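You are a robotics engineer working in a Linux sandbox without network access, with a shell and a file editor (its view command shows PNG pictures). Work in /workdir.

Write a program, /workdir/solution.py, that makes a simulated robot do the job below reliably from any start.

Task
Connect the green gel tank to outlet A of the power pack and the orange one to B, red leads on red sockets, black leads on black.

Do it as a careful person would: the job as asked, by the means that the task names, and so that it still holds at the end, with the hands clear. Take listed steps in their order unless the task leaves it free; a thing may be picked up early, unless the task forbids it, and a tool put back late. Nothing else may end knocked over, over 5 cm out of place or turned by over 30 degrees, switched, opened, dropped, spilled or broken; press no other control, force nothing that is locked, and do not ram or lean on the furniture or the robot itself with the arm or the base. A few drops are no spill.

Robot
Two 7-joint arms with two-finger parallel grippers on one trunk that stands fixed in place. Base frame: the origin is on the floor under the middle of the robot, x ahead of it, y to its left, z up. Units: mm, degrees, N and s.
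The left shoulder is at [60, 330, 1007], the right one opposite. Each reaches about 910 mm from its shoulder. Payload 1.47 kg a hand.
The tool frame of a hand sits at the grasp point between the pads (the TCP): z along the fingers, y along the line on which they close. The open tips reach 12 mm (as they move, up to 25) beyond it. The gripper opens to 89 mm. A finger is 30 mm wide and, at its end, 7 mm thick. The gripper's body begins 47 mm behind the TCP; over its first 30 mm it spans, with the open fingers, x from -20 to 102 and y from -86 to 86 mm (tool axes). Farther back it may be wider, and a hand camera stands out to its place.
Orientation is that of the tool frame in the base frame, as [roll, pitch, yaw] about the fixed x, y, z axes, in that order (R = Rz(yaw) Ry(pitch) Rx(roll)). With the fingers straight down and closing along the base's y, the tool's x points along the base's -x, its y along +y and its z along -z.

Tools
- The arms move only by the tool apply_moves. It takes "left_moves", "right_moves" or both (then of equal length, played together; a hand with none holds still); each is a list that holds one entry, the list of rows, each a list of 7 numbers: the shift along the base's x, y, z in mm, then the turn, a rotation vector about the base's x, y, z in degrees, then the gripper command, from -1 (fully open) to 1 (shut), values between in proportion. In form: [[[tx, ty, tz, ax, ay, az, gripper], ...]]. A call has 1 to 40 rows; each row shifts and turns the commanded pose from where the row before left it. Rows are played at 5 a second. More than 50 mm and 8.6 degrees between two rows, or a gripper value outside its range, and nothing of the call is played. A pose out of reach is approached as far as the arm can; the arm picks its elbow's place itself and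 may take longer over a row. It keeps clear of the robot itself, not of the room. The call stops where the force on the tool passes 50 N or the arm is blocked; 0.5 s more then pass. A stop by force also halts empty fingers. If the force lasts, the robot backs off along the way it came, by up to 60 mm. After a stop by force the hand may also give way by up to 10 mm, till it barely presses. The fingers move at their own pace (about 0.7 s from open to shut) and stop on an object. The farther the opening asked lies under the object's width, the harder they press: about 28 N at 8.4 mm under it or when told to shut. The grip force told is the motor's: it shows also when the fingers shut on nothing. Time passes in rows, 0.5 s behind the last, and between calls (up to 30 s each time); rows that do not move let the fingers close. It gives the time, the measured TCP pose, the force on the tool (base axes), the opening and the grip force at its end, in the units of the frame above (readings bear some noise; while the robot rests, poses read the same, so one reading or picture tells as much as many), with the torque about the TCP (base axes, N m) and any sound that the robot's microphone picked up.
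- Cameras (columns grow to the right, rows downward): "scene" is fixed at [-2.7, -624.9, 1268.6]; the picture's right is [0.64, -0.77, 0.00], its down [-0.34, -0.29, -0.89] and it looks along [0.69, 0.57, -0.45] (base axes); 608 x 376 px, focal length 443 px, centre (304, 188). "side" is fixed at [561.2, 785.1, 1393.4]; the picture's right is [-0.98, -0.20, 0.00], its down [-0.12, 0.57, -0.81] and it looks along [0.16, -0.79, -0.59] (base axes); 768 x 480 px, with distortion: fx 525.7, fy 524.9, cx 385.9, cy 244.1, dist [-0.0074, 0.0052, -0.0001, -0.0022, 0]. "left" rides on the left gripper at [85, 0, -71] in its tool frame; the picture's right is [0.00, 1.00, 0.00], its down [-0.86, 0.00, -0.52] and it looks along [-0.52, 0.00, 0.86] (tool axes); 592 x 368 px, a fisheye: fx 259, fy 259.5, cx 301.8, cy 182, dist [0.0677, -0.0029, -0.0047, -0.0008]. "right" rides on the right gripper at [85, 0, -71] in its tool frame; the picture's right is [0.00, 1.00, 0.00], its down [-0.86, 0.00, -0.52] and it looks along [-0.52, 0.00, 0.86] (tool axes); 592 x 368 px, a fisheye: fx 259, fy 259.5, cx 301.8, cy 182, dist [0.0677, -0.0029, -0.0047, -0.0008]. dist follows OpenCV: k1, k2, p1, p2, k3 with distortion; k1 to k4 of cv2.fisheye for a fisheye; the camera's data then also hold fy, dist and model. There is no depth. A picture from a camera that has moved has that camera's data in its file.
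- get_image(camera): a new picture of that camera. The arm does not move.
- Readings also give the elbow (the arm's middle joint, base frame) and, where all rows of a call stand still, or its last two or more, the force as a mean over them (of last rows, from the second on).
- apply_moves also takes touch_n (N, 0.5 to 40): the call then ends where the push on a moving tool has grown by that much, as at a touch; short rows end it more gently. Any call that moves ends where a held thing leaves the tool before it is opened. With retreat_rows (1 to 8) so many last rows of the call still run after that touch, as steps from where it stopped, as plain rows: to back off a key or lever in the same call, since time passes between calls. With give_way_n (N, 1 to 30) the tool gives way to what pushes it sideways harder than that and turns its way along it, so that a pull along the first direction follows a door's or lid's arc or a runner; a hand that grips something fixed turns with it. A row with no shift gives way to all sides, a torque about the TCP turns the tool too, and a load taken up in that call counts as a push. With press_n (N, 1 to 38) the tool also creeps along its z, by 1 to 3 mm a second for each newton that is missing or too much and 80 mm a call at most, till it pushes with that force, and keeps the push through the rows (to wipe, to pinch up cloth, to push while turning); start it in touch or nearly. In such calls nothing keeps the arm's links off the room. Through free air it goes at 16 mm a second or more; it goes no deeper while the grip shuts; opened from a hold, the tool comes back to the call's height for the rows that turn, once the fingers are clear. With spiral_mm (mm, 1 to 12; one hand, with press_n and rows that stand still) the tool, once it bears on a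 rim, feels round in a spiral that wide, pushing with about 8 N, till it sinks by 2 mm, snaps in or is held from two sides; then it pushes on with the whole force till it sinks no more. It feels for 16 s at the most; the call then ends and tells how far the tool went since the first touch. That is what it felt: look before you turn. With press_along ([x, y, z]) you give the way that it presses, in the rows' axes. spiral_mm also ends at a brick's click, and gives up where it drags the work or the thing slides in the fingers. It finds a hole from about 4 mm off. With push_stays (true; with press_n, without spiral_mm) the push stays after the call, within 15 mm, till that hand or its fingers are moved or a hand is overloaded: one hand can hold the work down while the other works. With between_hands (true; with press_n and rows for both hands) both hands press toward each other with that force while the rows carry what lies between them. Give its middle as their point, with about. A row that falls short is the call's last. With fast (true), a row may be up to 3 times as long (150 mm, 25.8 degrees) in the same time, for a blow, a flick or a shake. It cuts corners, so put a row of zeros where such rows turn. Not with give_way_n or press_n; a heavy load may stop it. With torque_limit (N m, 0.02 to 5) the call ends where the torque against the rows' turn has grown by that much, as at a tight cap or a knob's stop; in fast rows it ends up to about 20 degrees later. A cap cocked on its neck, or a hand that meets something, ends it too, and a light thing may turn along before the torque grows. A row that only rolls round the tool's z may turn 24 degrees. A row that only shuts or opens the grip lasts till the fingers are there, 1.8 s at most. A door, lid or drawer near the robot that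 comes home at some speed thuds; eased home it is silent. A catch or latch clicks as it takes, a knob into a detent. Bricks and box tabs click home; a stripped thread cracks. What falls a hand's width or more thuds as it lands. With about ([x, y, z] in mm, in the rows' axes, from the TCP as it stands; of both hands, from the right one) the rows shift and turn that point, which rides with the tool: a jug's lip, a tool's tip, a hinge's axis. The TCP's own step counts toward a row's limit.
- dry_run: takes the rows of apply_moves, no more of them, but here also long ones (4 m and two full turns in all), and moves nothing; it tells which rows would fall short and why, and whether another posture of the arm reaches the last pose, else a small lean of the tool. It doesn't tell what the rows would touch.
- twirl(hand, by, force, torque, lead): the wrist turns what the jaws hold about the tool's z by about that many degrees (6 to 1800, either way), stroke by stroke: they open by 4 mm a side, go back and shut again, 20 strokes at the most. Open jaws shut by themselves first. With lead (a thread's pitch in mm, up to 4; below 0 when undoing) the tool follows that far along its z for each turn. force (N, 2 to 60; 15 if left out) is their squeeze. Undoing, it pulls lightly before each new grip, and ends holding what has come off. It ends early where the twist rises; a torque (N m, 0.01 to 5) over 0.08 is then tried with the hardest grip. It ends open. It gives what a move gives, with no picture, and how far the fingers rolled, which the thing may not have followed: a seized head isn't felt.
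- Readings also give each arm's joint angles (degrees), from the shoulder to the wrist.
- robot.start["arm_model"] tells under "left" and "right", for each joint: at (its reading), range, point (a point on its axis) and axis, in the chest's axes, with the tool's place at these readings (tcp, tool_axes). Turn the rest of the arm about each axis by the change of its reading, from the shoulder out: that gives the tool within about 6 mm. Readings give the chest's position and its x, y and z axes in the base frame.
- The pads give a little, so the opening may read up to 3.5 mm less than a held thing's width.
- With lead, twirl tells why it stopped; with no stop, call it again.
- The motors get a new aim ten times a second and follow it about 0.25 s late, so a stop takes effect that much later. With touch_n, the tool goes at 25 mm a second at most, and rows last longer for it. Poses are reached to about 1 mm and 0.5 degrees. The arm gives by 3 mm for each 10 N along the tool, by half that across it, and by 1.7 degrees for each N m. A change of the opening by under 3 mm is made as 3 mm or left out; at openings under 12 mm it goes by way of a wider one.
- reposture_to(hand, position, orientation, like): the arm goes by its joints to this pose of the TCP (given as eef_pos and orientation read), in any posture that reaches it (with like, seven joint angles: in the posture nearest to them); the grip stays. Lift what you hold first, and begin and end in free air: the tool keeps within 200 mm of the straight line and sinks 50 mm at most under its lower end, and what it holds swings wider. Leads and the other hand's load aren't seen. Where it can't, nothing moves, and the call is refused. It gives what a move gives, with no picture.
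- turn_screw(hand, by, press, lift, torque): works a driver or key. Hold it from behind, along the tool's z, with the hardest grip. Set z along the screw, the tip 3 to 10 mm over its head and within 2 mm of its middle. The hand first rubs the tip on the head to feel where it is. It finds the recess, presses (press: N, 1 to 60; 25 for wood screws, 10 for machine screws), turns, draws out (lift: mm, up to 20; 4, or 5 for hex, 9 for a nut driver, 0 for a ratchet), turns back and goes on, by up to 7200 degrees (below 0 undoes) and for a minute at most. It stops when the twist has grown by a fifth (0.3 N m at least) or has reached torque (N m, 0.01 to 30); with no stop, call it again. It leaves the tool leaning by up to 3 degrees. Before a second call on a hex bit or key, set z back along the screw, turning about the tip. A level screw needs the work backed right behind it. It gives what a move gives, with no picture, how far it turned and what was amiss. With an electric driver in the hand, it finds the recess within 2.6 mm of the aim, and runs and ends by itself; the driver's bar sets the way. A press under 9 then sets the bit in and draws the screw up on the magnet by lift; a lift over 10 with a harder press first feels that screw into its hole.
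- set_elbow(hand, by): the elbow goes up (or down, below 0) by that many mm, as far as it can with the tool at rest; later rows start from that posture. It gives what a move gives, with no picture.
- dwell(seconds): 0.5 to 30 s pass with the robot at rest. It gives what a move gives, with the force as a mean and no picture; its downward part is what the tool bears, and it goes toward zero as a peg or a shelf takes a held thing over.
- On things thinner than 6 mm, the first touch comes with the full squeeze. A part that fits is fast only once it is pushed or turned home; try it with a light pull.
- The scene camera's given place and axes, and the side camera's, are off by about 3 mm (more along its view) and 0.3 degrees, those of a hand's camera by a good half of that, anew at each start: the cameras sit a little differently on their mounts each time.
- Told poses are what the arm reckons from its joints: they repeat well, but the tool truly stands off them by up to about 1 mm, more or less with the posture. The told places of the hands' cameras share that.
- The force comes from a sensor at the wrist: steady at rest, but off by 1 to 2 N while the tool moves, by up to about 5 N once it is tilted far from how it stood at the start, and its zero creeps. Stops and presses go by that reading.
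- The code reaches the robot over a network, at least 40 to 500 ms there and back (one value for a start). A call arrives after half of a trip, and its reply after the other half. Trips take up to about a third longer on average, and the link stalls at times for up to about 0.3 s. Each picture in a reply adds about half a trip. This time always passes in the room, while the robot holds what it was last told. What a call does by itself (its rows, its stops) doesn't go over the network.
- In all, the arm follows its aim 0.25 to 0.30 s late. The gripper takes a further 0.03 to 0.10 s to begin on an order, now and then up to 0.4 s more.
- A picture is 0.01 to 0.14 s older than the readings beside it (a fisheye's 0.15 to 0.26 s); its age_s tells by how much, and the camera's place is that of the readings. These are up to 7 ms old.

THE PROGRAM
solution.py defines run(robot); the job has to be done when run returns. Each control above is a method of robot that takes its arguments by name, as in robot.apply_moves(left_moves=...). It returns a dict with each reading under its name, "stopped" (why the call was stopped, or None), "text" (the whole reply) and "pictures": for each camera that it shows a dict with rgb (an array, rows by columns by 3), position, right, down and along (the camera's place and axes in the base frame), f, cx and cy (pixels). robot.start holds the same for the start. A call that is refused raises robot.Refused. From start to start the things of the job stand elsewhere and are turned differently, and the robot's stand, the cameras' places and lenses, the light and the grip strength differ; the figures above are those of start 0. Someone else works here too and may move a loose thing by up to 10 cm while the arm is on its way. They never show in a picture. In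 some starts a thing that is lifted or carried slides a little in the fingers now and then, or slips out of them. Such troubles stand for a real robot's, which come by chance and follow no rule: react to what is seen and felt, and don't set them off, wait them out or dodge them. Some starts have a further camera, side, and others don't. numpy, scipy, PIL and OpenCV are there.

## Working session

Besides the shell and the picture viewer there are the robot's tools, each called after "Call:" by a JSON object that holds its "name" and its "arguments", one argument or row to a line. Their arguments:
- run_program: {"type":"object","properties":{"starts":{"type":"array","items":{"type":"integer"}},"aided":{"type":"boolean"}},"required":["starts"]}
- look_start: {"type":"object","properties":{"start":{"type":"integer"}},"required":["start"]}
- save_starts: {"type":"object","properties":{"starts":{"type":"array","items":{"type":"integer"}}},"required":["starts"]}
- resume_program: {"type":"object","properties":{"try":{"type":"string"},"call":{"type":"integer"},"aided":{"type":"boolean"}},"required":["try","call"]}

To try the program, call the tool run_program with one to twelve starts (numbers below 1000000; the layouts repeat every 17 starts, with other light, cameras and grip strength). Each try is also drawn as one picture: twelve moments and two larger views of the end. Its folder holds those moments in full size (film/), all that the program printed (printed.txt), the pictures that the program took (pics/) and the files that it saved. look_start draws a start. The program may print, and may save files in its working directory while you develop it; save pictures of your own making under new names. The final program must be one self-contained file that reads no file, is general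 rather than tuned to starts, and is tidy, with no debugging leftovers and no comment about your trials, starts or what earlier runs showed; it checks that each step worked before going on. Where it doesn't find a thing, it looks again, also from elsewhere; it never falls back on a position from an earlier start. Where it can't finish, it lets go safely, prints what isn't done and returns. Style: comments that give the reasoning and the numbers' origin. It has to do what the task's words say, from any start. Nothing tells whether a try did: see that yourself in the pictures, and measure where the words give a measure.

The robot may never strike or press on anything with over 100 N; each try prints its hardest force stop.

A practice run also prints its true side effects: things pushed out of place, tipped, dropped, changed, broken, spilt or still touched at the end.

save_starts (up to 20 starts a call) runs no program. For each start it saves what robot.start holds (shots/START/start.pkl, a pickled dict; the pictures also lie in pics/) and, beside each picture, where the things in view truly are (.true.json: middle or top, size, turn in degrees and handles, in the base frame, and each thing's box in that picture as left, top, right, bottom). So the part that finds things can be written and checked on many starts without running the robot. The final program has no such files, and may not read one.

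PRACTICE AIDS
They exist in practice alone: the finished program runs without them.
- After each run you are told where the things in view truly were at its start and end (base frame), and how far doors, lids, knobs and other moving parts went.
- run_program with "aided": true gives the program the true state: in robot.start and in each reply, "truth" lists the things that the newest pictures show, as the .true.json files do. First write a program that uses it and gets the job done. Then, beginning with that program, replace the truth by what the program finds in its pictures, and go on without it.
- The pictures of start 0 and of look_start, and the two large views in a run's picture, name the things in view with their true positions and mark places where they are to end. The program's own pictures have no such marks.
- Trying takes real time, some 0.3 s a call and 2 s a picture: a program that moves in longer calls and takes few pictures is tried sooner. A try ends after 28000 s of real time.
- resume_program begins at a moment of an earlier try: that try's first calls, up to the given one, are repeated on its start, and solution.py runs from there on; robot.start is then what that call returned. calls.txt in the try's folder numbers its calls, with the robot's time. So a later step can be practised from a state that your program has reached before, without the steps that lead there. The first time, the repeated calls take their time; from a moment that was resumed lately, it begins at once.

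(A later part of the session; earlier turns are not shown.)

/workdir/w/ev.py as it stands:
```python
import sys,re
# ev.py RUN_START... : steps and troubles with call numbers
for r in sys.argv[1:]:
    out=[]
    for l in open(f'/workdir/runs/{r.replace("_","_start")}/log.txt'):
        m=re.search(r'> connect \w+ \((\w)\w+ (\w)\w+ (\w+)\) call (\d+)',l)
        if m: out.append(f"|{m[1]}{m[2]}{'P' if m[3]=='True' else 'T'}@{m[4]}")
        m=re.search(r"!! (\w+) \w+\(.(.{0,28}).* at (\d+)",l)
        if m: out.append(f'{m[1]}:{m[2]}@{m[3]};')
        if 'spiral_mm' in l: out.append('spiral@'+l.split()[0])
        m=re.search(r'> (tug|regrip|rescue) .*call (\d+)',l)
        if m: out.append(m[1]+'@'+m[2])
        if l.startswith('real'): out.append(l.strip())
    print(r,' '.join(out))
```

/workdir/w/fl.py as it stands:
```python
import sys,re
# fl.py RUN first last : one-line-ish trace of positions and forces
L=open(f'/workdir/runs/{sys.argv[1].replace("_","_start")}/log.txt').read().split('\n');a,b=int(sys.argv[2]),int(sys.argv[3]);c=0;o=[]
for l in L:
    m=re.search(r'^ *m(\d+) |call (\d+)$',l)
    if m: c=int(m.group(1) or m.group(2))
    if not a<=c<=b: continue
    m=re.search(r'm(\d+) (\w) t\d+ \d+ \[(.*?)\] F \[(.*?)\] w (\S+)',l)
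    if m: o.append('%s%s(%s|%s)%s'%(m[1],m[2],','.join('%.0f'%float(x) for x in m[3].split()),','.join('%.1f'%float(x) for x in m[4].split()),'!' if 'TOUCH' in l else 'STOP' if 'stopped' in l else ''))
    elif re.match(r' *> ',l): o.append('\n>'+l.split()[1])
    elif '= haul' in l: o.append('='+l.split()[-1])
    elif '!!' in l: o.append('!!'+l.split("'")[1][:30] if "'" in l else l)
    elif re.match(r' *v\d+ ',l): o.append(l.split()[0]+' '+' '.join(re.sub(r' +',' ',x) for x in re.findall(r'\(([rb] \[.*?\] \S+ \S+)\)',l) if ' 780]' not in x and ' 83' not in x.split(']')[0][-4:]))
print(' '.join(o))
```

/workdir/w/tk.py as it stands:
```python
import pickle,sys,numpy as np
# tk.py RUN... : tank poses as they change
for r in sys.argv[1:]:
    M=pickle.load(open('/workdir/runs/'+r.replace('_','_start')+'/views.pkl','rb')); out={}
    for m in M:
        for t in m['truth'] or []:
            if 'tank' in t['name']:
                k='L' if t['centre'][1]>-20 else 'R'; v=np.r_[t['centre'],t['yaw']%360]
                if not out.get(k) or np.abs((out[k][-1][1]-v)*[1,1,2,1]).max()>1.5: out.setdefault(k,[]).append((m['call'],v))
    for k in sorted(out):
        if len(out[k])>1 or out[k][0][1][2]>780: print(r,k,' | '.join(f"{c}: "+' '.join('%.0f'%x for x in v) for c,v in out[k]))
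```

Call:
{"name": "run_program", "arguments": {
  "starts": [102002,119002,102001,119001,102012,102016,102003,102005,102006,102009,102010,102011],
  "aided": true
}}

```text
start 102002: the program ran to its end; ended at 1585 s after 666 calls; force stops 0; side effects: none; picture: runs/024_start102002/film.png
truly, at the start (base frame, mm): red lead middle [787.0, 304.0, 743.0]; red banana plug middle [637.0, 260.0, 746.0], turned -83.0 degrees; red banana plug middle [636.0, 300.0, 746.0], turned -87.0 degrees; black lead middle [728.0, 312.0, 744.0]; black banana plug middle [575.0, 343.0, 746.0], turned -112.0 degrees; black banana plug middle [593.0, 387.0, 746.0], turned -110.0 degrees; black lead middle [777.0, -348.0, 742.0]; black banana plug middle [640.0, -276.0, 746.0], turned -109.0 degrees; black banana plug middle [625.0, -318.0, 746.0], turned -109.0 degrees; red lead middle [710.0, -502.0, 727.0]; red banana plug middle [588.0, -416.0, 746.0], turned -121.0 degrees; red banana plug middle [565.0, -455.0, 746.0], turned -121.0 degrees; electrophoresis tank middle [671.0, 157.0, 780.0], turned -179.0 degrees; electrophoresis tank middle [666.0, -187.0, 780.0], turned -179.0 degrees; gel power pack middle [727.0, -13.0, 787.0], turned -88.0 degrees
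truly, at the end (base frame, mm): red lead middle [608.0, 222.0, 809.0]; red banana plug middle [556.0, 169.0, 834.0], turned -148.0 degrees; red banana plug middle [645.0, 233.0, 746.0], turned 47.0 degrees; black lead middle [615.0, 165.0, 822.0]; black banana plug middle [636.0, 51.0, 780.0], turned 92.0 degrees; black banana plug middle [706.0, 156.0, 835.0], turned 58.0 degrees; black lead middle [654.0, -165.0, 812.0]; black banana plug middle [741.0, -185.0, 834.0], turned -54.0 degrees; black banana plug middle [639.0, -43.0, 780.0], turned -87.0 degrees; red lead middle [578.0, -201.0, 788.0]; red banana plug middle [641.0, -85.0, 780.0], turned 92.0 degrees; red banana plug middle [591.0, -189.0, 834.0], turned 31.0 degrees; electrophoresis tank middle [631.0, 163.0, 780.0], turned 175.0 degrees; electrophoresis tank middle [666.0, -187.0, 780.0], turned -179.0 degrees; gel power pack middle [727.0, -14.0, 787.0], turned -88.0 degrees
truly, parts that move: tip box lid turns from 0 (shut) to 110 (open) degrees: -0 at the start, -0 to -0 on the way, -0 at the end; tip box lid turns from 0 (shut) to 110 (open) degrees: -0 at the start, -0 to -0 on the way, -0 at the end; tip box lid turns from 0 (shut) to 110 (open) degrees: -0 at the start, -0 to -0 on the way, -0 at the end
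red socket of the green tank: the pin is not seen between the fingers
red socket of the green tank: the socket was not found
red socket of the green tank: the socket was not found
red socket of the green tank: the socket was not found
red socket of the green tank: the plug sits badly in the fingers
red socket of the green tank: there is no room for the fingers at the plug
red socket of the green tank: the fingers shut on no plug
red socket of the green tank: the fingers shut on no plug
red socket of the green tank: the plug is not where it was seen
red socket of the green tank: the plug is not where it was seen
Not done: red socket of the green tank; red socket of outlet A.

start 119002: the program ran to its end; ended at 1235 s after 570 calls; force stops 0; side effects: none; picture: runs/024_start119002/film.png
truly, at the start (base frame, mm): red lead middle [787.0, 304.0, 743.0]; red banana plug middle [637.0, 260.0, 746.0], turned -83.0 degrees; red banana plug middle [636.0, 300.0, 746.0], turned -87.0 degrees; black lead middle [728.0, 312.0, 744.0]; black banana plug middle [575.0, 343.0, 746.0], turned -112.0 degrees; black banana plug middle [593.0, 387.0, 746.0], turned -110.0 degrees; black lead middle [777.0, -348.0, 742.0]; black banana plug middle [640.0, -276.0, 746.0], turned -109.0 degrees; black banana plug middle [625.0, -318.0, 746.0], turned -109.0 degrees; red lead middle [710.0, -502.0, 727.0]; red banana plug middle [588.0, -416.0, 746.0], turned -121.0 degrees; red banana plug middle [565.0, -455.0, 746.0], turned -121.0 degrees; electrophoresis tank middle [666.0, -187.0, 780.0], turned -179.0 degrees; electrophoresis tank middle [671.0, 157.0, 780.0], turned -179.0 degrees; gel power pack middle [727.0, -13.0, 787.0], turned -88.0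 degrees
truly, at the end (base frame, mm): red lead middle [633.0, 146.0, 819.0]; red banana plug middle [660.0, 168.0, 834.0], turned -163.0 degrees; red banana plug middle [637.0, 9.0, 780.0], turned 93.0 degrees; black lead middle [672.0, 150.0, 845.0]; black banana plug middle [808.0, 146.0, 835.0], turned -33.0 degrees; black banana plug middle [637.0, 51.0, 780.0], turned -88.0 degrees; black lead middle [653.0, -162.0, 812.0]; black banana plug middle [741.0, -185.0, 834.0], turned -56.0 degrees; black banana plug middle [640.0, -42.0, 780.0], turned -87.0 degrees; red lead middle [576.0, -200.0, 788.0]; red banana plug middle [642.0, -85.0, 780.0], turned 92.0 degrees; red banana plug middle [591.0, -188.0, 834.0], turned 32.0 degrees; electrophoresis tank middle [666.0, -186.0, 780.0], turned -179.0 degrees; electrophoresis tank middle [734.0, 157.0, 780.0], turned 171.0 degrees; gel power pack middle [727.0, -13.0, 787.0], turned -88.0 degrees
truly, parts that move: tip box lid turns from 0 (shut) to 110 (open) degrees: -0 at the start, -0 to -0 on the way, -0 at the end
black socket of the green tank: the plug sits badly in the fingers
black socket of outlet A: the pin is not seen between the fingers
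All eight plugs are in.

start 102001: the program ran to its end; ended at 1081 s after 459 calls; force stops 0; side effects: none; picture: runs/024_start102001/film.png
truly, at the start (base frame, mm): red lead middle [764.0, 190.0, 742.0]; red banana plug middle [613.0, 156.0, 746.0], turned -86.0 degrees; red banana plug middle [610.0, 201.0, 746.0], turned -86.0 degrees; black lead middle [811.0, 375.0, 742.0]; black banana plug middle [667.0, 317.0, 746.0], turned -76.0 degrees; black banana plug middle [657.0, 361.0, 746.0], turned -76.0 degrees; black lead middle [754.0, -416.0, 743.0]; black banana plug middle [600.0, -409.0, 746.0], turned -88.0 degrees; black banana plug middle [605.0, -451.0, 746.0], turned -78.0 degrees; red lead middle [814.0, -428.0, 745.0]; red banana plug middle [683.0, -505.0, 746.0], turned -55.0 degrees; red banana plug middle [706.0, -541.0, 746.0], turned -48.0 degrees; electrophoresis tank middle [678.0, 60.0, 780.0], turned 174.0 degrees; electrophoresis tank middle [676.0, -319.0, 780.0], turned -179.0 degrees
truly, at the end (base frame, mm): red lead middle [594.0, 38.0, 817.0]; red banana plug middle [604.0, 67.0, 834.0], turned -126.0 degrees; red banana plug middle [638.0, -103.0, 780.0], turned 89.0 degrees; black lead middle [642.0, 49.0, 813.0]; black banana plug middle [638.0, -61.0, 780.0], turned 89.0 degrees; black banana plug middle [753.0, 52.0, 834.0], turned -144.0 degrees; black lead middle [688.0, -278.0, 805.0]; black banana plug middle [751.0, -317.0, 834.0], turned -60.0 degrees; black banana plug middle [637.0, -155.0, 780.0], turned 89.0 degrees; red lead middle [620.0, -297.0, 823.0]; red banana plug middle [601.0, -320.0, 834.0], turned 31.0 degrees; red banana plug middle [636.0, -197.0, 780.0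], turned 89.0 degrees; electrophoresis tank middle [676.0, -318.0, 780.0], turned -179.0 degrees; electrophoresis tank middle [678.0, 60.0, 780.0], turned 174.0 degrees; gel power pack middle [725.0, -131.0, 787.0], turned -91.0 degrees
truly, parts that move: tip box lid turns from 0 (shut) to 110 (open) degrees: -0 at the start, -0 to -0 on the way, -0 at the end; tip box lid turns from 0 (shut) to 110 (open) degrees: -0 at the start, -0 to -0 on the way, -0 at the end; tip box lid turns from 0 (shut) to 110 (open) degrees: -0 at the start, -0 to -0 on the way, -0 at the end
All eight plugs are in.

start 119001: the program ran to its end; ended at 1222 s after 549 calls; force stops 0; side effects: none; picture: runs/024_start119001/film.png
truly, at the start (base frame, mm): red lead middle [764.0, 190.0, 742.0]; red banana plug middle [613.0, 156.0, 746.0], turned -86.0 degrees; red banana plug middle [610.0, 201.0, 746.0], turned -86.0 degrees; black lead middle [811.0, 375.0, 742.0]; black banana plug middle [667.0, 317.0, 746.0], turned -76.0 degrees; black banana plug middle [657.0, 361.0, 746.0], turned -76.0 degrees; black lead middle [754.0, -416.0, 743.0]; black banana plug middle [600.0, -409.0, 746.0], turned -88.0 degrees; black banana plug middle [605.0, -451.0, 746.0], turned -78.0 degrees; red lead middle [814.0, -428.0, 745.0]; red banana plug middle [683.0, -505.0, 746.0], turned -55.0 degrees; red banana plug middle [706.0, -541.0, 746.0], turned -48.0 degrees; electrophoresis tank middle [676.0, -319.0, 780.0], turned -179.0 degrees; gel power pack middle [725.0, -131.0, 787.0], turned -91.0 degrees; electrophoresis tank middle [678.0, 60.0, 780.0], turned 174.0 degrees
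truly, at the end (base frame, mm): red lead middle [582.0, 42.0, 810.0]; red banana plug middle [604.0, 67.0, 835.0], turned -124.0 degrees; red banana plug middle [637.0, -103.0, 780.0], turned -93.0 degrees; black lead middle [648.0, 56.0, 810.0]; black banana plug middle [638.0, -61.0, 780.0], turned 89.0 degrees; black banana plug middle [753.0, 52.0, 834.0], turned -143.0 degrees; black lead middle [688.0, -278.0, 806.0]; black banana plug middle [751.0, -317.0, 834.0], turned -58.0 degrees; black banana plug middle [637.0, -155.0, 780.0], turned 89.0 degrees; red lead middle [622.0, -280.0, 812.0]; red banana plug middle [601.0, -320.0, 834.0], turned -147.0 degrees; red banana plug middle [635.0, -197.0, 780.0], turned 88.0 degrees; electrophoresis tank middle [676.0, -319.0, 780.0], turned -179.0 degrees; electrophoresis tank middle [678.0, 60.0, 780.0], turned 174.0 degrees; gel power pack middle [725.0, -131.0, 787.0], turned -91.0 degrees
truly, parts that move: tip box lid turns from 0 (shut) to 110 (open) degrees: -0 at the start, -0 to -0 on the way, -0 at the end
red socket of outlet A: the pin is not seen between the fingers
red socket of outlet A: the plug sits badly in the fingers
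All eight plugs are in.

start 102012: the program ran to its end; ended at 1271 s after 587 calls; force stops 0; side effects: none; picture: runs/024_start102012/film.png
truly, at the start (base frame, mm): red lead middle [814.0, 358.0, 742.0]; red banana plug middle [687.0, 270.0, 746.0], turned -64.0 degrees; red banana plug middle [667.0, 310.0, 746.0], turned -64.0 degrees; black lead middle [705.0, 264.0, 742.0]; black banana plug middle [551.0, 249.0, 746.0], turned -93.0 degrees; black banana plug middle [554.0, 294.0, 746.0], turned -93.0 degrees; black lead middle [759.0, -318.0, 742.0]; black banana plug middle [605.0, -308.0, 746.0], turned -86.0 degrees; black banana plug middle [608.0, -353.0, 746.0], turned -86.0 degrees; red lead middle [799.0, -446.0, 742.0]; red banana plug middle [646.0, -417.0, 746.0], turned -92.0 degrees; red banana plug middle [645.0, -462.0, 746.0], turned -92.0 degrees; electrophoresis tank middle [687.0, -201.0, 780.0], turned 174.0 degrees; gel power pack middle [724.0, -19.0, 787.0], turned -84.0 degrees
truly, at the end (base frame, mm): red lead middle [588.0, 139.0, 808.0]; red banana plug middle [590.0, 165.0, 834.0], turned 112.0 degrees; red banana plug middle [634.0, -2.0, 780.0], turned -84.0 degrees; black lead middle [675.0, 148.0, 817.0]; black banana plug middle [740.0, 165.0, 834.0], turned -121.0 degrees; black banana plug middle [630.0, 40.0, 780.0], turned 97.0 degrees; black lead middle [646.0, -201.0, 810.0]; black banana plug middle [761.0, -209.0, 834.0], turned -38.0 degrees; black banana plug middle [638.0, -54.0, 780.0], turned -84.0 degrees; red lead middle [538.0, -189.0, 797.0]; red banana plug middle [643.0, -95.0, 780.0], turned -84.0 degrees; red banana plug middle [612.0, -194.0, 834.0], turned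 -36.0 degrees; electrophoresis tank middle [665.0, 165.0, 780.0], turned 180.0 degrees; electrophoresis tank middle [687.0, -201.0, 780.0], turned 174.0 degrees; gel power pack middle [724.0, -19.0, 787.0], turned -84.0 degrees
truly, parts that move: tip box lid turns from 0 (shut) to 110 (open) degrees: -0 at the start, -0 to -0 on the way, -0 at the end
black socket of outlet A: the pin is not seen between the fingers
red socket of outlet A: the pin met no face beside the socket
All eight plugs are in.

start 102016: the program ran to its end; ended at 1011 s after 469 calls; force stops 0; side effects: none; picture: runs/024_start102016/film.png
truly, at the start (base frame, mm): red lead middle [749.0, 405.0, 742.0]; red banana plug middle [625.0, 311.0, 746.0], turned -63.0 degrees; red banana plug middle [604.0, 352.0, 746.0], turned -63.0 degrees; black lead middle [804.0, 400.0, 744.0]; black banana plug middle [651.0, 463.0, 746.0], turned -120.0 degrees; black banana plug middle [699.0, 498.0, 746.0], turned -114.0 degrees; black lead middle [779.0, -225.0, 742.0]; black banana plug middle [627.0, -253.0, 746.0], turned -71.0 degrees; black banana plug middle [642.0, -296.0, 746.0], turned -71.0 degrees; red lead middle [743.0, -402.0, 742.0]; red banana plug middle [592.0, -365.0, 746.0], turned -95.0 degrees; red banana plug middle [588.0, -410.0, 746.0], turned -95.0 degrees
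truly, at the end (base frame, mm): red lead middle [586.0, 182.0, 808.0]; red banana plug middle [605.0, 203.0, 834.0], turned -143.0 degrees; red banana plug middle [627.0, 57.0, 780.0], turned 83.0 degrees; black lead middle [649.0, 207.0, 813.0]; black banana plug middle [631.0, 99.0, 780.0], turned 84.0 degrees; black banana plug middle [754.0, 203.0, 834.0], turned -142.0 degrees; black lead middle [666.0, -46.0, 816.0]; black banana plug middle [740.0, -153.0, 834.0], turned -53.0 degrees; black banana plug middle [621.0, 5.0, 780.0], turned 83.0 degrees; red lead middle [533.0, -130.0, 776.0]; red banana plug middle [616.0, -36.0, 780.0], turned 83.0 degrees; red banana plug middle [590.0, -158.0, 834.0], turned -14.0 degrees; electrophoresis tank middle [665.0, -155.0, 780.0], turned -178.0 degrees; electrophoresis tank middle [679.0, 203.0, 780.0], turned 180.0 degrees; gel power pack middle [711.0, 21.0, 787.0], turned -97.0 degrees
truly, parts that move: tip box lid turns from 0 (shut) to 110 (open) degrees: -0 at the start, -0 to -0 on the way, -0 at the end
All eight plugs are in.

start 102003: the program ran to its end; ended at 943 s after 429 calls; force stops 0; side effects: none; picture: runs/024_start102003/film.png
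truly, at the start (base frame, mm): red lead middle [803.0, 343.0, 742.0]; red banana plug middle [650.0, 323.0, 746.0], turned -91.0 degrees; red banana plug middle [651.0, 368.0, 746.0], turned -91.0 degrees; black lead middle [761.0, 421.0, 742.0]; black banana plug middle [606.0, 417.0, 746.0], turned -97.0 degrees; black banana plug middle [611.0, 462.0, 746.0], turned -97.0 degrees; black lead middle [796.0, -281.0, 742.0]; black banana plug middle [643.0, -257.0, 746.0], turned -91.0 degrees; black banana plug middle [642.0, -301.0, 746.0], turned -91.0 degrees; red lead middle [742.0, -363.0, 742.0]; red banana plug middle [588.0, -349.0, 746.0], turned -87.0 degrees; red banana plug middle [591.0, -394.0, 746.0], turned -87.0 degrees; electrophoresis tank middle [652.0, -147.0, 780.0], turned -179.0 degrees; electrophoresis tank middle [679.0, 215.0, 780.0], turned -177.0 degrees; gel power pack middle [721.0, 40.0, 787.0], turned -90.0 degrees
truly, at the end (base frame, mm): red lead middle [582.0, 199.0, 811.0]; red banana plug middle [604.0, 211.0, 835.0], turned -141.0 degrees; red banana plug middle [633.0, 65.0, 780.0], turned 91.0 degrees; black lead middle [645.0, 213.0, 813.0]; black banana plug middle [633.0, 107.0, 780.0], turned 91.0 degrees; black banana plug middle [754.0, 220.0, 834.0], turned -145.0 degrees; black lead middle [643.0, -111.0, 808.0]; black banana plug middle [727.0, -145.0, 834.0], turned -37.0 degrees; black banana plug middle [633.0, 13.0, 780.0], turned -89.0 degrees; red lead middle [527.0, -117.0, 780.0]; red banana plug middle [633.0, -29.0, 780.0], turned 91.0 degrees; red banana plug middle [577.0, -148.0, 834.0], turned -29.0 degrees; electrophoresis tank middle [652.0, -147.0, 780.0], turned -179.0 degrees; electrophoresis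 tank middle [679.0, 215.0, 780.0], turned -177.0 degrees; gel power pack middle [721.0, 40.0, 787.0], turned -90.0 degrees
truly, parts that move: tip box lid turns from 0 (shut) to 110 (open) degrees: -0 at the start, -0 to -0 on the way, -0 at the end
All eight plugs are in.

start 102005: the program ran to its end; ended at 965 s after 438 calls; force stops 0; side effects: none; picture: runs/024_start102005/film.png
truly, at the start (base frame, mm): red lead middle [708.0, 306.0, 742.0]; red banana plug middle [567.0, 258.0, 746.0], turned -70.0 degrees; red banana plug middle [551.0, 301.0, 746.0], turned -70.0 degrees; black lead middle [793.0, 404.0, 742.0]; black banana plug middle [651.0, 342.0, 746.0], turned -75.0 degrees; black banana plug middle [639.0, 385.0, 746.0], turned -75.0 degrees; black lead middle [815.0, -323.0, 742.0]; black banana plug middle [661.0, -329.0, 746.0], turned -79.0 degrees; black banana plug middle [669.0, -373.0, 746.0], turned -79.0 degrees; red lead middle [727.0, -418.0, 742.0]; red banana plug middle [572.0, -412.0, 746.0], turned -84.0 degrees; red banana plug middle [577.0, -457.0, 746.0], turned -84.0 degrees; electrophoresis tank middle [667.0, 163.0, 780.0], turned 179.0 degrees; gel power pack middle [725.0, -15.0, 787.0], turned -93.0 degrees
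truly, at the end (base frame, mm): red lead middle [594.0, 143.0, 812.0]; red banana plug middle [592.0, 164.0, 835.0], turned -129.0 degrees; red banana plug middle [638.0, 16.0, 780.0], turned 87.0 degrees; black lead middle [638.0, 167.0, 815.0]; black banana plug middle [641.0, 58.0, 780.0], turned 87.0 degrees; black banana plug middle [742.0, 162.0, 834.0], turned -144.0 degrees; black lead middle [652.0, -166.0, 807.0]; black banana plug middle [740.0, -205.0, 834.0], turned -39.0 degrees; black banana plug middle [634.0, -36.0, 780.0], turned -93.0 degrees; red lead middle [540.0, -172.0, 776.0]; red banana plug middle [631.0, -78.0, 780.0], turned 87.0 degrees; red banana plug middle [590.0, -205.0, 834.0], turned -36.0 degrees; electrophoresis tank middle [665.0, -205.0, 780.0], turned 180.0 degrees; electrophoresis tank middle [667.0, 163.0, 780.0], turned 179.0 degrees; gel power pack middle [725.0, -15.0, 787.0], turned -93.0 degrees
truly, parts that move: tip box lid turns from 0 (shut) to 110 (open) degrees: -0 at the start, -0 to -0 on the way, -0 at the end; tip box lid turns from 0 (shut) to 110 (open) degrees: -0 at the start, -0 to -0 on the way, -0 at the end; tip box lid turns from 0 (shut) to 110 (open) degrees: -0 at the start, -0 to -0 on the way, -0 at the end
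All eight plugs are in.

start 102006: the program ran to its end; ended at 931 s after 426 calls; force stops 0; side effects: none; picture: runs/024_start102006/film.png
truly, at the start (base frame, mm): red lead middle [703.0, 311.0, 742.0]; red banana plug middle [554.0, 269.0, 746.0], turned -83.0 degrees; red banana plug middle [548.0, 313.0, 746.0], turned -83.0 degrees; black lead middle [788.0, 391.0, 742.0]; black banana plug middle [634.0, 399.0, 746.0], turned -101.0 degrees; black banana plug middle [643.0, 443.0, 746.0], turned -101.0 degrees; black lead middle [796.0, -291.0, 744.0]; black banana plug middle [642.0, -280.0, 746.0], turned -87.0 degrees; black banana plug middle [646.0, -325.0, 746.0], turned -82.0 degrees; red lead middle [796.0, -349.0, 742.0]; red banana plug middle [644.0, -385.0, 746.0], turned -82.0 degrees; red banana plug middle [665.0, -423.0, 746.0], turned -70.0 degrees; electrophoresis tank middle [665.0, -196.0, 780.0], turned -179.0 degrees; electrophoresis tank middle [672.0, 156.0, 780.0], turned 175.0 degrees; gel power pack middle [731.0, -25.0, 787.0], turned -87.0 degrees
truly, at the end (base frame, mm): red lead middle [592.0, 129.0, 817.0]; red banana plug middle [597.0, 162.0, 834.0], turned -145.0 degrees; red banana plug middle [641.0, -4.0, 780.0], turned 94.0 degrees; black lead middle [647.0, 142.0, 818.0]; black banana plug middle [640.0, 38.0, 780.0], turned 94.0 degrees; black banana plug middle [746.0, 150.0, 834.0], turned -145.0 degrees; black lead middle [661.0, -167.0, 812.0]; black banana plug middle [740.0, -195.0, 835.0], turned -64.0 degrees; black banana plug middle [644.0, -56.0, 780.0], turned 92.0 degrees; red lead middle [590.0, -211.0, 790.0]; red banana plug middle [647.0, -98.0, 780.0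], turned 93.0 degrees; red banana plug middle [590.0, -197.0, 834.0], turned -33.0 degrees; electrophoresis tank middle [672.0, 156.0, 780.0], turned 175.0 degrees; electrophoresis tank middle [665.0, -196.0, 780.0], turned -179.0 degrees; gel power pack middle [731.0, -25.0, 787.0], turned -87.0 degrees
truly, parts that move: tip box lid turns from 0 (shut) to 110 (open) degrees: -0 at the start, -0 to -0 on the way, -0 at the end
All eight plugs are in.

start 102009: the program ran to its end; ended at 1049 s after 504 calls; force stops 0; side effects: none; picture: runs/024_start102009/film.png
truly, at the start (base frame, mm): red lead middle [748.0, 257.0, 742.0]; red banana plug middle [594.0, 266.0, 746.0], turned -102.0 degrees; red banana plug middle [603.0, 310.0, 746.0], turned -102.0 degrees; black lead middle [726.0, 357.0, 742.0]; black banana plug middle [571.0, 350.0, 746.0], turned -96.0 degrees; black banana plug middle [575.0, 395.0, 746.0], turned -96.0 degrees; black lead middle [803.0, -301.0, 742.0]; black banana plug middle [649.0, -305.0, 746.0], turned -80.0 degrees; black banana plug middle [656.0, -349.0, 746.0], turned -80.0 degrees; red lead middle [710.0, -396.0, 742.0]; red banana plug middle [556.0, -362.0, 746.0], turned -86.0 degrees; red banana plug middle [560.0, -407.0, 746.0], turned -86.0 degrees; electrophoresis tank middle [666.0, 158.0, 780.0], turned -175.0 degrees; electrophoresis tank middle [682.0, -211.0, 780.0], turned 177.0 degrees
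truly, at the end (base frame, mm): red lead middle [577.0, 127.0, 810.0]; red banana plug middle [591.0, 152.0, 834.0], turned -123.0 degrees; red banana plug middle [643.0, -2.0, 780.0], turned 87.0 degrees; black lead middle [641.0, 163.0, 813.0]; black banana plug middle [645.0, 40.0, 780.0], turned 87.0 degrees; black banana plug middle [741.0, 165.0, 834.0], turned -133.0 degrees; black lead middle [669.0, -174.0, 811.0]; black banana plug middle [757.0, -215.0, 834.0], turned -53.0 degrees; black banana plug middle [639.0, -54.0, 780.0], turned 87.0 degrees; red lead middle [592.0, -216.0, 787.0]; red banana plug middle [607.0, -207.0, 834.0], turned -36.0 degrees; red banana plug middle [638.0, -96.0, 780.0], turned 87.0 degrees; electrophoresis tank middle [666.0, 158.0, 780.0], turned -175.0 degrees; electrophoresis tank middle [682.0, -211.0, 780.0], turned 177.0 degrees; gel power pack middle [730.0, -32.0, 787.0], turned -93.0 degrees
truly, parts that move: tip box lid turns from 0 (shut) to 110 (open) degrees: -0 at the start, -0 to -0 on the way, -0 at the end; tip box lid turns from 0 (shut) to 110 (open) degrees: -0 at the start, -0 to -0 on the way, -0 at the end; tip box lid turns from 0 (shut) to 110 (open) degrees: -0 at the start, -0 to -0 on the way, -0 at the end
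All eight plugs are in.

start 102010: the program ran to its end; ended at 1573 s after 708 calls; force stops 0; side effects: none; picture: runs/024_start102010/film.png
truly, at the start (base frame, mm): red lead middle [806.0, 266.0, 742.0]; red banana plug middle [653.0, 251.0, 746.0], turned -93.0 degrees; red banana plug middle [655.0, 296.0, 746.0], turned -93.0 degrees; black lead middle [780.0, 408.0, 742.0]; black banana plug middle [629.0, 376.0, 746.0], turned -86.0 degrees; black banana plug middle [626.0, 421.0, 746.0], turned -86.0 degrees; black lead middle [814.0, -291.0, 742.0]; black banana plug middle [661.0, -316.0, 746.0], turned -73.0 degrees; black banana plug middle [674.0, -358.0, 746.0], turned -73.0 degrees; red lead middle [735.0, -462.0, 742.0]; red banana plug middle [596.0, -394.0, 746.0], turned -108.0 degrees; red banana plug middle [583.0, -437.0, 746.0], turned -108.0 degrees; electrophoresis tank middle [665.0, -205.0, 780.0], turned 180.0 degrees; gel power pack middle [713.0, -30.0, 787.0], turned -95.0 degrees; electrophoresis tank middle [645.0, 154.0, 780.0], turned 180.0 degrees
truly, at the end (base frame, mm): red lead middle [535.0, 135.0, 806.0]; red banana plug middle [570.0, 155.0, 835.0], turned -128.0 degrees; red banana plug middle [628.0, 4.0, 780.0], turned -95.0 degrees; black lead middle [621.0, 142.0, 841.0]; black banana plug middle [630.0, 46.0, 780.0], turned 85.0 degrees; black banana plug middle [720.0, 153.0, 834.0], turned -149.0 degrees; black lead middle [633.0, -171.0, 808.0]; black banana plug middle [740.0, -205.0, 835.0], turned -60.0 degrees; black banana plug middle [622.0, -48.0, 780.0], turned -94.0 degrees; red lead middle [526.0, -183.0, 784.0]; red banana plug middle [620.0, -90.0, 780.0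], turned 86.0 degrees; red banana plug middle [590.0, -205.0, 834.0], turned -22.0 degrees; electrophoresis tank middle [645.0, 154.0, 780.0], turned 179.0 degrees; electrophoresis tank middle [665.0, -205.0, 780.0], turned 180.0 degrees; gel power pack middle [713.0, -29.0, 787.0], turned -95.0 degrees
truly, parts that move: tip box lid turns from 0 (shut) to 110 (open) degrees: -0 at the start, -0 to -0 on the way, -0 at the end
red socket of outlet A: the pin met no face beside the socket
red socket of outlet A: the fingers did not come down beside the plug
red socket of outlet A: the fingers did not come down beside the plug
red socket of outlet A: the fingers did not come down beside the plug
red socket of outlet A: the fingers did not come down beside the plug
black socket of outlet A: the pin is not seen between the fingers
All eight plugs are in.

start 102011: the program ran to its end; ended at 963 s after 475 calls; force stops 0; side effects: none; picture: runs/024_start102011/film.png
truly, at the start (base frame, mm): red lead middle [805.0, 341.0, 743.0]; red banana plug middle [668.0, 271.0, 746.0], turned -69.0 degrees; red banana plug middle [652.0, 314.0, 746.0], turned -74.0 degrees; black lead middle [798.0, 404.0, 742.0]; black banana plug middle [646.0, 376.0, 746.0], turned -82.0 degrees; black banana plug middle [645.0, 421.0, 746.0], turned -89.0 degrees; black lead middle [812.0, -270.0, 742.0]; black banana plug middle [667.0, -323.0, 746.0], turned -62.0 degrees; black banana plug middle [688.0, -363.0, 746.0], turned -62.0 degrees; red lead middle [755.0, -431.0, 742.0]; red banana plug middle [606.0, -388.0, 746.0], turned -98.0 degrees; red banana plug middle [600.0, -432.0, 746.0], turned -98.0 degrees; electrophoresis tank middle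 [654.0, -207.0, 780.0], turned 174.0 degrees; electrophoresis tank middle [682.0, 159.0, 780.0], turned 175.0 degrees; gel power pack middle [718.0, -24.0, 787.0], turned -93.0 degrees
truly, at the end (base frame, mm): red lead middle [591.0, 140.0, 808.0]; red banana plug middle [607.0, 165.0, 834.0], turned -123.0 degrees; red banana plug middle [632.0, 8.0, 780.0], turned 87.0 degrees; black lead middle [650.0, 159.0, 812.0]; black banana plug middle [633.0, 50.0, 780.0], turned 87.0 degrees; black banana plug middle [757.0, 153.0, 834.0], turned -139.0 degrees; black lead middle [650.0, -163.0, 806.0]; black banana plug middle [729.0, -215.0, 835.0], turned -38.0 degrees; black banana plug middle [629.0, -44.0, 780.0], turned 86.0 degrees; red lead middle [507.0, -174.0, 792.0]; red banana plug middle [626.0, -86.0, 780.0], turned -95.0 degrees; red banana plug middle [580.0, -198.0, 834.0], turned -35.0 degrees; electrophoresis tank middle [654.0, -207.0, 780.0], turned 174.0 degrees; electrophoresis tank middle [682.0, 159.0, 780.0], turned 175.0 degrees; gel power pack middle [718.0, -24.0, 787.0], turned -93.0 degrees
truly, parts that move: tip box lid turns from 0 (shut) to 110 (open) degrees: -0 at the start, -0 to -0 on the way, -0 at the end; tip box lid turns from 0 (shut) to 110 (open) degrees: -0 at the start, -0 to -0 on the way, -0 at the end; tip box lid turns from 0 (shut) to 110 (open) degrees: -0 at the start, -0 to -0 on the way, -0 at the end
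All eight plugs are in.
```

```bash
cd /workdir; for s in 102002 119002 119001 102012 102010; do python3 w/ev.py 024_$s | cut -c1-1100; done; python3 w/tk.py 024_102002 024_119002
```

```text
024_102002 |grT@22 spiral@m53 approach:the socket was not found')@135; approach:the socket was not found')@191; approach:the socket was not found')@250; pick_up:the plug sits badly in the f@276; |gbT@288 |gbP@330 |grT@382 grasp:there is no room for the fin@393; grasp:the fingers shut on no plug'@412; grasp:the fingers shut on no plug'@437; close_look:the plug is not where it was@450; close_look:the plug is not where it was@462; |obT@466 |obP@514 |orT@568 |orP@612 real 3665.23
024_119002 |grT@22 spiral@m56 |grP@67 |gbT@126 pick_up:the plug sits badly in the f@149; |gbP@207 approach:the pin is not seen between @278; |obT@365 |obP@412 |orT@466 |orP@513 real 3203.04
024_119001 |grT@22 spiral@m58 |grP@72 approach:the pin is not seen between @126; pick_up:the plug sits badly in the f@150; |gbT@230 spiral@m265 |gbP@281 |obT@339 |obP@391 |orT@445 |orP@492 real 2565.68
024_102012 |gbT@23 |gbP@80 approach:the pin is not seen between @114; |grT@178 |grP@229 enter:the pin met no face beside t@283; enter:the pin met no face beside t@288; |obT@359 |obP@404 |orT@485 |orP@531 real 2783.67
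024_102010 |grT@23 |grP@73 enter:the pin met no face beside t@111; enter:the pin met no face beside t@116; straddle:the fingers did not come dow@146; straddle:the fingers did not come dow@173; straddle:the fingers did not come dow@200; straddle:the fingers did not come dow@227; |gbT@229 |gbP@279 approach:the pin is not seen between @322; enter:the pin met no face beside t@428; |grP@458 |obT@517 |obP@560 |orT@611 |orP@653 real 3345.74
024_102002 L 5: 671 157 780 181 | 70: 660 156 809 174 | 72: 658 155 812 173 | 74: 655 155 815 172 | 85: 631 163 780 175
024_119002 L 5: 671 157 780 181 | 269: 732 159 780 171 | 326: 734 157 780 171
```

```bash
cd /workdir && python3 w/fl.py 024_102002 36 100 | cut -c1-1000; echo; python3 w/fl.py 024_119002 222 282 | cut -c1-1100
```

```text
36l(582,284,922|0.3,0.1,-0.4) =True v13 r [582 283 901] -97 70 r [626 305 746] -68 90 b [576 355 746] 60 93 b [602 395 746] 55 90 38l(586,285,922|0.6,0.3,-0.1) =True 39l(585,286,920|0.4,0.2,-0.2) =True 40l(585,286,921|0.5,0.2,-0.3) =True 41l(584,175,928|0.4,0.3,-0.2) =True 
>approach 42l(586,176,928|0.3,0.3,-0.3) 43l(586,176,882|0.3,0.1,-0.1) v14 r [598 159 875] -164 0 r [619 320 746] -94 89 b [575 355 747] 60 93 b [601 393 746] 47 90 
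>enter 45l(580,168,869|0.3,0.4,-0.4) 46l(580,168,858|0.7,0.3,-0.1)! 47l(584,171,866|0.2,0.3,-0.4) 48l(586,171,863|0.2,0.4,-0.2) 49l(584,171,860|0.6,0.2,-0.4) 50l(585,171,857|0.2,0.5,0.3)! 51l(585,170,857|0.1,0.7,6.7) 52l(585,171,857|-0.9,-0.1,8.5) 53l(583,173,842|0.8,0.1,0.4)STOP 54l(584,172,843|-2.2,1.1,6.7) 
>push_home 55l(584,172,842|0.4,0.0,5.5) 56l(583,172,842|-0.1,0.9,7.7) 57l(584,172,842|-2.9,1.0,11.5) 58l(584,172,842|0.1,0.3,10.0) 59l(584,172,842|0.0,0.6,16.6) 60l(584,172,842|-1.8,1.2,20.7) 61l(583,172,842|1.8,-0.1,21.9) 62l(584,172,841|-0.7,0.8,27.7) 63l(583,172,841|-0.6,1.1,32.1) 64l(584,172,840|1.1,0.1,33.1) 65l(583,173,835|2.9,-0.5,32.1) 66l(583,173,835|1.2,0.5,-6.6) 67l(583,172,835|-1.2,-1.4,0.3) 68l(583,173,881|0.5,0.6,-11.7) 69l(585,171,883|0.2,0.5,-11.4) v15 r [598 153 880] -160 14 r [619 322 746] -99 89 b [575 355 747] 60 93 b [602 393 746] 46 90 71l(585,171,889|0.2,0.5,-10.9) v16 r [598 152 885] -159 16 r [619 322 746] -99 89 b [575 355 747] 60 93 b [602 393 746] 46 90 73l(585,171,895|0.4,0.7,-10.9) v17 r [598 153 890] -159 18 r [619 322 746] -99 89 b [575 355 747] 60 93 b [602 393 746] 46 90 75l(585,171,901|0.6,1.0,-10.9) 
>recover 
>lay_out 76l(585,172,910|0.7,1.9,-12.7) 77l(586,179,913|-1.0,3.8,-9.2)! 78l(586,179,913|-1.2,3.9,-9.1) 79l(580,182,921|-0.2,1.1,-11.4) 80l(580,182,921|-0.3,1.5,-11.2) =False 
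>let_go 81l(580,181,922|0.6,0.3,0.4)STOP 82l(580,181,921|0.6,0.1,0.2) 83l(549,206,952|0.2,0.2,-0.1) 84l(551,308,1031|0.2,0.4,0.1) 
>spot_plug v18 r [619 323 746] -99 89 b [575 355 747] 60 93 b [602 393 746] 46 90 
>pick_up 
>close_look 86l(596,328,861|0.0,0.2,-0.1) v19 r [619 323 746] -99 89 b [575 355 747] 60 93 b [602 393 746] 46 90 88l(612,456,843|0.1,0.2,0.1) v20 r [619 323 746] -99 89 b [575 355 747] 60 93 b [602 393 746] 46 90 
>grasp 
>straddle 90l(625,323,840|0.4,0.4,0.1) 91l(626,324,796|0.5,0.2,0.3) 92l(625,323,780|0.4,0.2,0.4) 93l(626,322,768|0.0,0.3,1.0)! 94l(626,322,768|0.3,0.2,0.4) 95l(640,320,808|0.5,0.3,-0.4) v21 r [634 321 786] -101 89 b [574 338 746] 65 90 b [618 383 750] 64 73 
>lift_off 97l(670,321,850|0.4,0.2,-0.4) =True 
>carry_to_tank 
>come_over 98l(544,298,919|1.5,-0.4,-1.1)! 99l(544,298,920|1.4,-0.5,-1.1) 100l(553,292,914|0.2,0.2,-0.2)

222l(770,290,930|-1.8,-1.6,-2.1)! 223l(770,290,930|-2.0,-1.5,-1.8) 224l(778,293,933|-4.9,-2.8,-4.1) 225l(778,293,933|-4.9,-2.8,-4.2) =False 226l(753,263,955|0.1,-0.4,-0.7) 
>hoist 227l(764,231,951|-1.1,-0.3,-1.6)! 228l(765,231,952|-1.6,-0.2,-1.8) 229l(756,233,946|0.4,-0.4,-0.2) 230l(755,233,946|0.4,-0.2,-0.3) =False 231l(734,215,950|0.7,0.0,0.0) 
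>hoist 232l(716,123,946|0.0,0.5,-1.0)! 233l(716,124,946|-0.3,0.7,-0.6) 234l(708,130,940|0.5,0.0,0.1) 235l(708,130,940|0.4,-0.1,-0.1) =False 236l(698,137,951|0.4,-0.2,-0.2) 
>hoist 237l(526,280,942|1.4,-0.5,-0.6)! 238l(526,279,942|1.4,-0.3,-0.1) 239l(537,277,940|0.5,0.0,-0.3) 240l(537,277,940|0.5,-0.1,-0.2) =False 241l(569,248,951|0.4,-0.2,0.0) 
>hoist 242l(786,294,942|-0.2,-0.3,0.2) 243l(785,294,1011|-0.9,-1.1,-1.3)! 244l(785,294,1011|-0.8,-1.0,-1.3) 245l(780,288,1002|-0.1,-0.8,-0.4) 246l(780,288,1002|0.0,-0.8,-0.3) =False 247l(752,257,951|0.2,-0.5,-0.1) 
>hoist 248l(811,113,942|-0.9,-0.3,-0.6)! 249l(811,114,943|-0.8,-0.2,-0.7) 250l(802,117,937|-0.2,-0.6,-0.2) 251l(802,117,937|-0.2,-0.3,-0.2) =False 252l(768,128,950|0.3,-0.4,-0.4) 
>hoist 253l(702,42,942|0.4,0.3,-0.4) 254l(701,43,1046|-0.4,0.8,-1.5)! 255l(701,43,1046|-0.5,0.8,-1.6) 256l(695,47,1038|0.0,-0.1,-0.2) 257l(695,47,1037|0.3,-0.1,-0.3) =False 258l(688,76,951|0.3,-0.4,0.0) 
>hoist 259l(514,289,943|0.7,-0.4,0.3) 260l(515,287,1090|1.1,-0.5,-0.8)! 261l(515,287,1090|1.0,-0.4,-0.9) 262l(518,287,1078|0.6,-0.1,-0.4) 263l(518,286,1078|0.7,-0.2,-0.1) 264l(515,288,1110|1.4,-0.8,-1.7) =True 265l(576,234,1082|0.3,-0.1,0.0) =True 266l(576,235,1061|0.4,0.1,0.0) 267l(560,53,930|0.6,0.3,0.6) =True 
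>approach 268r(549,-328,1031|0.7,-0.6,0.1) v39 b [565 53 914] 117 101 b [ 640 -276 746] -109 90 b [ 625 -318 746] -109 90 r [ 588 -416 746] -121 90 r [ 565 -455 746] -121 90 270l(571,44,930|0.5,0.5,0.4) 271l(572,44,800|0.6,0.5,0.4) 272l(590,45,799|-0.3,0.3,0.2) v40 b [595 45 783] 117 101 b [ 640 -276 746] -109 90 b [ 625 -318 746] -109 90 274l(584,45,800|0.2,0.5,0.3) v41 b [590 45 783] 117 101 b [ 640 -276 746] -109 90 b [ 625 -318 746] -109 90 276l(579,45,800|0.4,0.5,0.4) v42 b [584 45 783] 117 101 b [ 640 -276 746] -109 90 b [ 625 -318 746] -109 90 278l(572,44,800|0.6,0.6,0.6) !!the pin is not seen between th 
>recover 
>lay_out 279l(572,45,912|0.5,0.2,0.0) 280l(604,309,931|0.3,0.0,0.2) 281l(550,302,951|0.4,0.0,0.3) =True v43 b [551 302 934] -110 81
```

```bash
cd /workdir && grep -n "m5[0-4] l\|m6[45] l" runs/024_start102002/log.txt | cut -c1-260; python3 w/fl.py 024_119002 215 222 | cut -c1-600; for a in "119001 92 128" "102012 92 116" "102012 250 290" "102010 88 118" "102010 296 324" "102010 405 432"; do set -- $a; echo "== $a"; awk -v a=$2 -v b=$3 '{ if (match($0,/^ *m[0-9]+ /)) {c=substr($1,2)+0} if (c>=a && c<=b && ($0 ~ /find_tip|held truth|find_hole|!!|TOUCH|> approach|> enter|> hoist|fit_plug/)) print c, $0 }' runs/024_start$1/log.txt | sed 's/  */ /g; s/J \[.*\]//' | cut -c1-130; done
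```

```text
171:   m50 l t113 6 [585.4 170.9 857.2] F [0.2 0.5 0.3] w 11.2 J [ -9  30  4 132 118  80 -165]  TOUCH 
172:   m51 l t114 3 [585. 170.5 857.2] F [0.1 0.7 6.7] w 11.2 J [ -9  30  4 132 118  80 -166]   
173:   m52 l t116 3 [585.2 170.7 857.2] F [-0.9 -0.1 8.5] w 11.2 J [ -9  30  4 132 118  80 -166]   
174:   m53 l t122 10 [583.4 172.6 842.4] F [0.8 0.1 0.4] w 11.2 J [ -10  34  4 131 117  82 -167] spiral_mm  stopped in row 10 (left hand): it sank and bears again, or is held from two sides; the commanded pose is now the measure snap
175:   m54 l t124 3 [583.5 172.3 842.6] F [-2.2 1.1 6.7] w 11.2 J [ -9  33  4 131 118  81 -167]   
187:   m64 l t136 3 [583.5 172.1 839.6] F [ 1.1 0.1 33.1] w 11.2 J [ -9  34  4 131 118  81 -168]   
188:   m65 l t137 3 [583.2 172.9 835.2] F [ 2.9 -0.5 32.1] w 11.2 J [ -9  34  4 131 118  81 -168]   
215l(693,281,783|0.4,0.2,0.7) 216l(692,277,768|0.7,0.3,1.1)! 217l(692,277,768|0.5,0.2,0.8) 218l(691,273,812|0.6,-0.2,0.3) v38 b [692 273 792] 145 75 
>lift_off 220l(722,272,851|0.2,0.2,0.6) =True 
>carry_to_pack 221l(763,291,927|-4.7,-2.5,-3.5) 
>hoist 222l(770,290,930|-1.8,-1.6,-2.1)!
== 119001 92 128
104 > hoist left 120 130 370 call 104
106 m106 l t203 17 [812.2 180. 985.3] F [-0.2 -0.9 -1.1] w 11.3  TOUCH 
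110 > hoist left 150 -70 370 call 110
115 > approach left (green red True) call 115
120 held truth centre in tool [-5.5 0.5 17.1] tilt 98
120 = find_tip v21 [-31.9 -0.7 19.1] 8 -> (0.07 [-35.7 -0.2 19.1] 8.00)
122 held truth centre in tool [-5.9 -0.1 17.2] tilt 98
122 = find_tip v22 [-31.9 -0.7 19.1] 8 -> (0.01 [-35.4 -0.2 19.1] 8.25)
124 held truth centre in tool [-6.1 0.1 17. ] tilt 99
124 = find_tip v23 [-31.9 -0.7 19.1] 8 -> (0.00 [-24.3 2.2 19.1] 4.25)
126 !! approach Trouble('the pin is not seen between the fingers') at 126 
== 102012 92 116
94 > hoist left 120 130 370 call 94
97 m97 l t203 22 [ 598.2 244.6 1083.9] F [-0.6 0.3 0.4] w 10.8  TOUCH 
103 > approach left (green black True) call 103
108 held truth centre in tool [-9.6 -0.2 17.5] tilt 97
108 = find_tip v20 [-38.9 0.2 20.2] 8 -> (-0.00 [-49.5 -6.9 20.2] 3.25)
110 held truth centre in tool [-8.8 0.4 18. ] tilt 97
110 = find_tip v21 [-38.9 0.2 20.2] 8 -> (-0.00 [-22.4 3.9 20.2] 1.50)
112 held truth centre in tool [-9.3 0.5 17.5] tilt 97
112 = find_tip v22 [-38.9 0.2 20.2] 8 -> (-0.00 [-52.5 -6.4 20.2] 2.75)
114 !! approach Trouble('the pin is not seen between the fingers') at 114 
== 102012 250 290
266 > hoist left 120 130 370 call 266
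269 m269 l t582 22 [ 587. 242.9 1083.1] F [-1.1 0.5 0.3] w 10.8  TOUCH 
275 > approach left (green red True) call 275
280 held truth centre in tool [-9.4 0.2 18.9] tilt 92
280 = find_tip v41 [-39. 0.2 20.3] 8 -> (0.15 [-44.3 0.2 20.3] 12.50)
280 = find_hole v41 [639.8 -4.9 781.6] [1. 0.1 0. ] -> (0.29 [639.5 -2. 785.4] red)
280 > enter left v41 [639.5 -2. 785.4] [1. 0.1 0. ] call 281
283 !! enter Trouble('the pin met no face beside the socket') at 283 
285 held truth centre in tool [-9.8 0.3 19.6] tilt 93
285 = find_tip v42 [-44.3 0.2 20.3] 8 -> (0.18 [-44.8 0. 20.3] 13.50)
285 = find_hole v42 [639.5 -2. 785.4] [1. 0.1 0. ] -> (0.28 [639.5 -1.7 785. ] red)
285 > enter left v42 [639.5 -1.7 785. ] [1. 0.1 0. ] call 286
288 !! enter Trouble('the pin met no face beside the socket') at 288 
== 102010 88 118
90 > hoist left 120 130 370 call 90
92 m92 l t181 18 [ 767.8 285.5 1001.8] F [ 0.3 -1.4 -1.1] w 11.3  TOUCH 
96 > hoist left 150 -70 370 call 96
101 > approach left (green red True) call 101
106 held truth centre in tool [-8.7 0.5 18.5] tilt 92
106 = find_tip v20 [-38.6 0.2 21.7] 8 -> (0.16 [-45.1 0.4 21.7] 12.50)
106 = find_hole v20 [634.3 -1.3 780.1] [ 1. -0.1 0. ] -> (0.42 [634.6 3. 784. ] red)
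108 held truth centre in tool [-9. 0.2 19.1] tilt 93
108 = find_tip v21 [-45.1 0.4 21.7] 8 -> (0.18 [-46.4 0.1 21.7] 14.25)
108 = find_hole v21 [634.6 3. 784. ] [ 1. -0.1 0. ] -> (0.45 [634.6 2.9 784.2] red)
108 > enter left v21 [634.6 2.9 784.2] [ 1. -0.1 0. ] call 109
111 !! enter Trouble('the pin met no face beside the socket') at 111 
113 held truth centre in tool [-8.5 0.6 18.5] tilt 92
113 = find_tip v22 [-46.4 0.1 21.7] 8 -> (0.19 [-45.6 -0.1 21.7] 13.50)
113 = find_hole v22 [634.6 2.9 784.2] [ 1. -0.1 0. ] -> (0.44 [634.6 3. 784. ] red)
113 > enter left v22 [634.6 3. 784. ] [ 1. -0.1 0. ] call 114
116 !! enter Trouble('the pin met no face beside the socket') at 116 
== 102010 296 324
296 m296 l t684 10 [636.3 412.6 765.4] F [0. 0.1 0.2] w 22.3  TOUCH 
299 m299 l t689 6 [653.9 381.9 765.3] F [0. 0.3 0.3] w 22.3  TOUCH 
302 m302 l t692 5 [653.9 382. 765.2] F [-0.4 0.4 0.5] w 15.1  TOUCH 
304 held truth centre in tool [-6.7 1. 19.1] tilt 90
304 = find_tip v54 [-35.5 0. 21.6] 9 -> (0.14 [-38.6 -0.1 21.6] 9.75)
307 > hoist left 120 130 370 call 307
312 > approach left (green black True) call 312
316 held truth centre in tool [-6.6 -0. 17.3] tilt 97
316 = find_tip v56 [-38.6 -0.1 21.6] 8 -> (-0.00 [-55. 4.8 21.6] 1.50)
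318 held truth centre in tool [-6.3 0.3 17.4] tilt 98
318 = find_tip v57 [-38.6 -0.1 21.6] 8 -> (-0.00 [-24.5 -7.9 21.6] 1.50)
320 held truth centre in tool [-6.7 0.1 17.2] tilt 97
320 = find_tip v58 [-38.6 -0.1 21.6] 8 -> (0.02 [-41.4 0.3 21.6] 8.75)
322 !! approach Trouble('the pin is not seen between the fingers') at 322 
324 m324 l t762 27 [586. 306.4 928.8] F [-0.4 -1. -0.7] w 11.3  TOUCH 
== 102010 405 432
408 > hoist left 120 130 370 call 408
410 m410 l t919 18 [ 767.5 284.6 1023.2] F [-1.5 -0.7 -1. ] w 11.3  TOUCH 
414 > hoist left 150 -70 370 call 414
419 > approach left (green black True) call 419
423 held truth centre in tool [-2. 0.1 19.3] tilt 90
423 = find_tip v65 [-31.8 0.2 21.4] 8 -> (0.15 [-33.5 0.2 21.4] 10.75)
423 = find_hole v65 [637.3 40.1 780.1] [ 1. -0.1 0. ] -> (0.09 [637.7 44.8 784.4] black)
425 held truth centre in tool [-1.5 0.7 19.3] tilt 90
425 = find_tip v66 [-33.5 0.2 21.4] 8 -> (0.16 [-33.8 -0. 21.4] 10.75)
425 = find_hole v66 [637.9 47. 780.1] [ 1. -0.1 0. ] -> (0.64 [637.7 45.1 784.5] black)
425 > enter left v66 [637.7 45.1 784.5] [ 1. -0.1 0. ] call 426
428 !! enter Trouble('the pin met no face beside the socket') at 428 
430 held truth centre in tool [-1.2 0.7 19.2] tilt 90
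430 = find_tip v67 [-33.8 -0. 21.4] 8 -> (0.17 [-34.9 -0. 21.4] 12.00)
430 = find_hole v67 [637.7 45.1 784.5] [ 1. -0.1 0. ] -> (0.51 [637.8 45.2 784.2] black)
430 > enter left v67 [637.8 45.2 784.2] [ 1. -0.1 0. ] call 431
```

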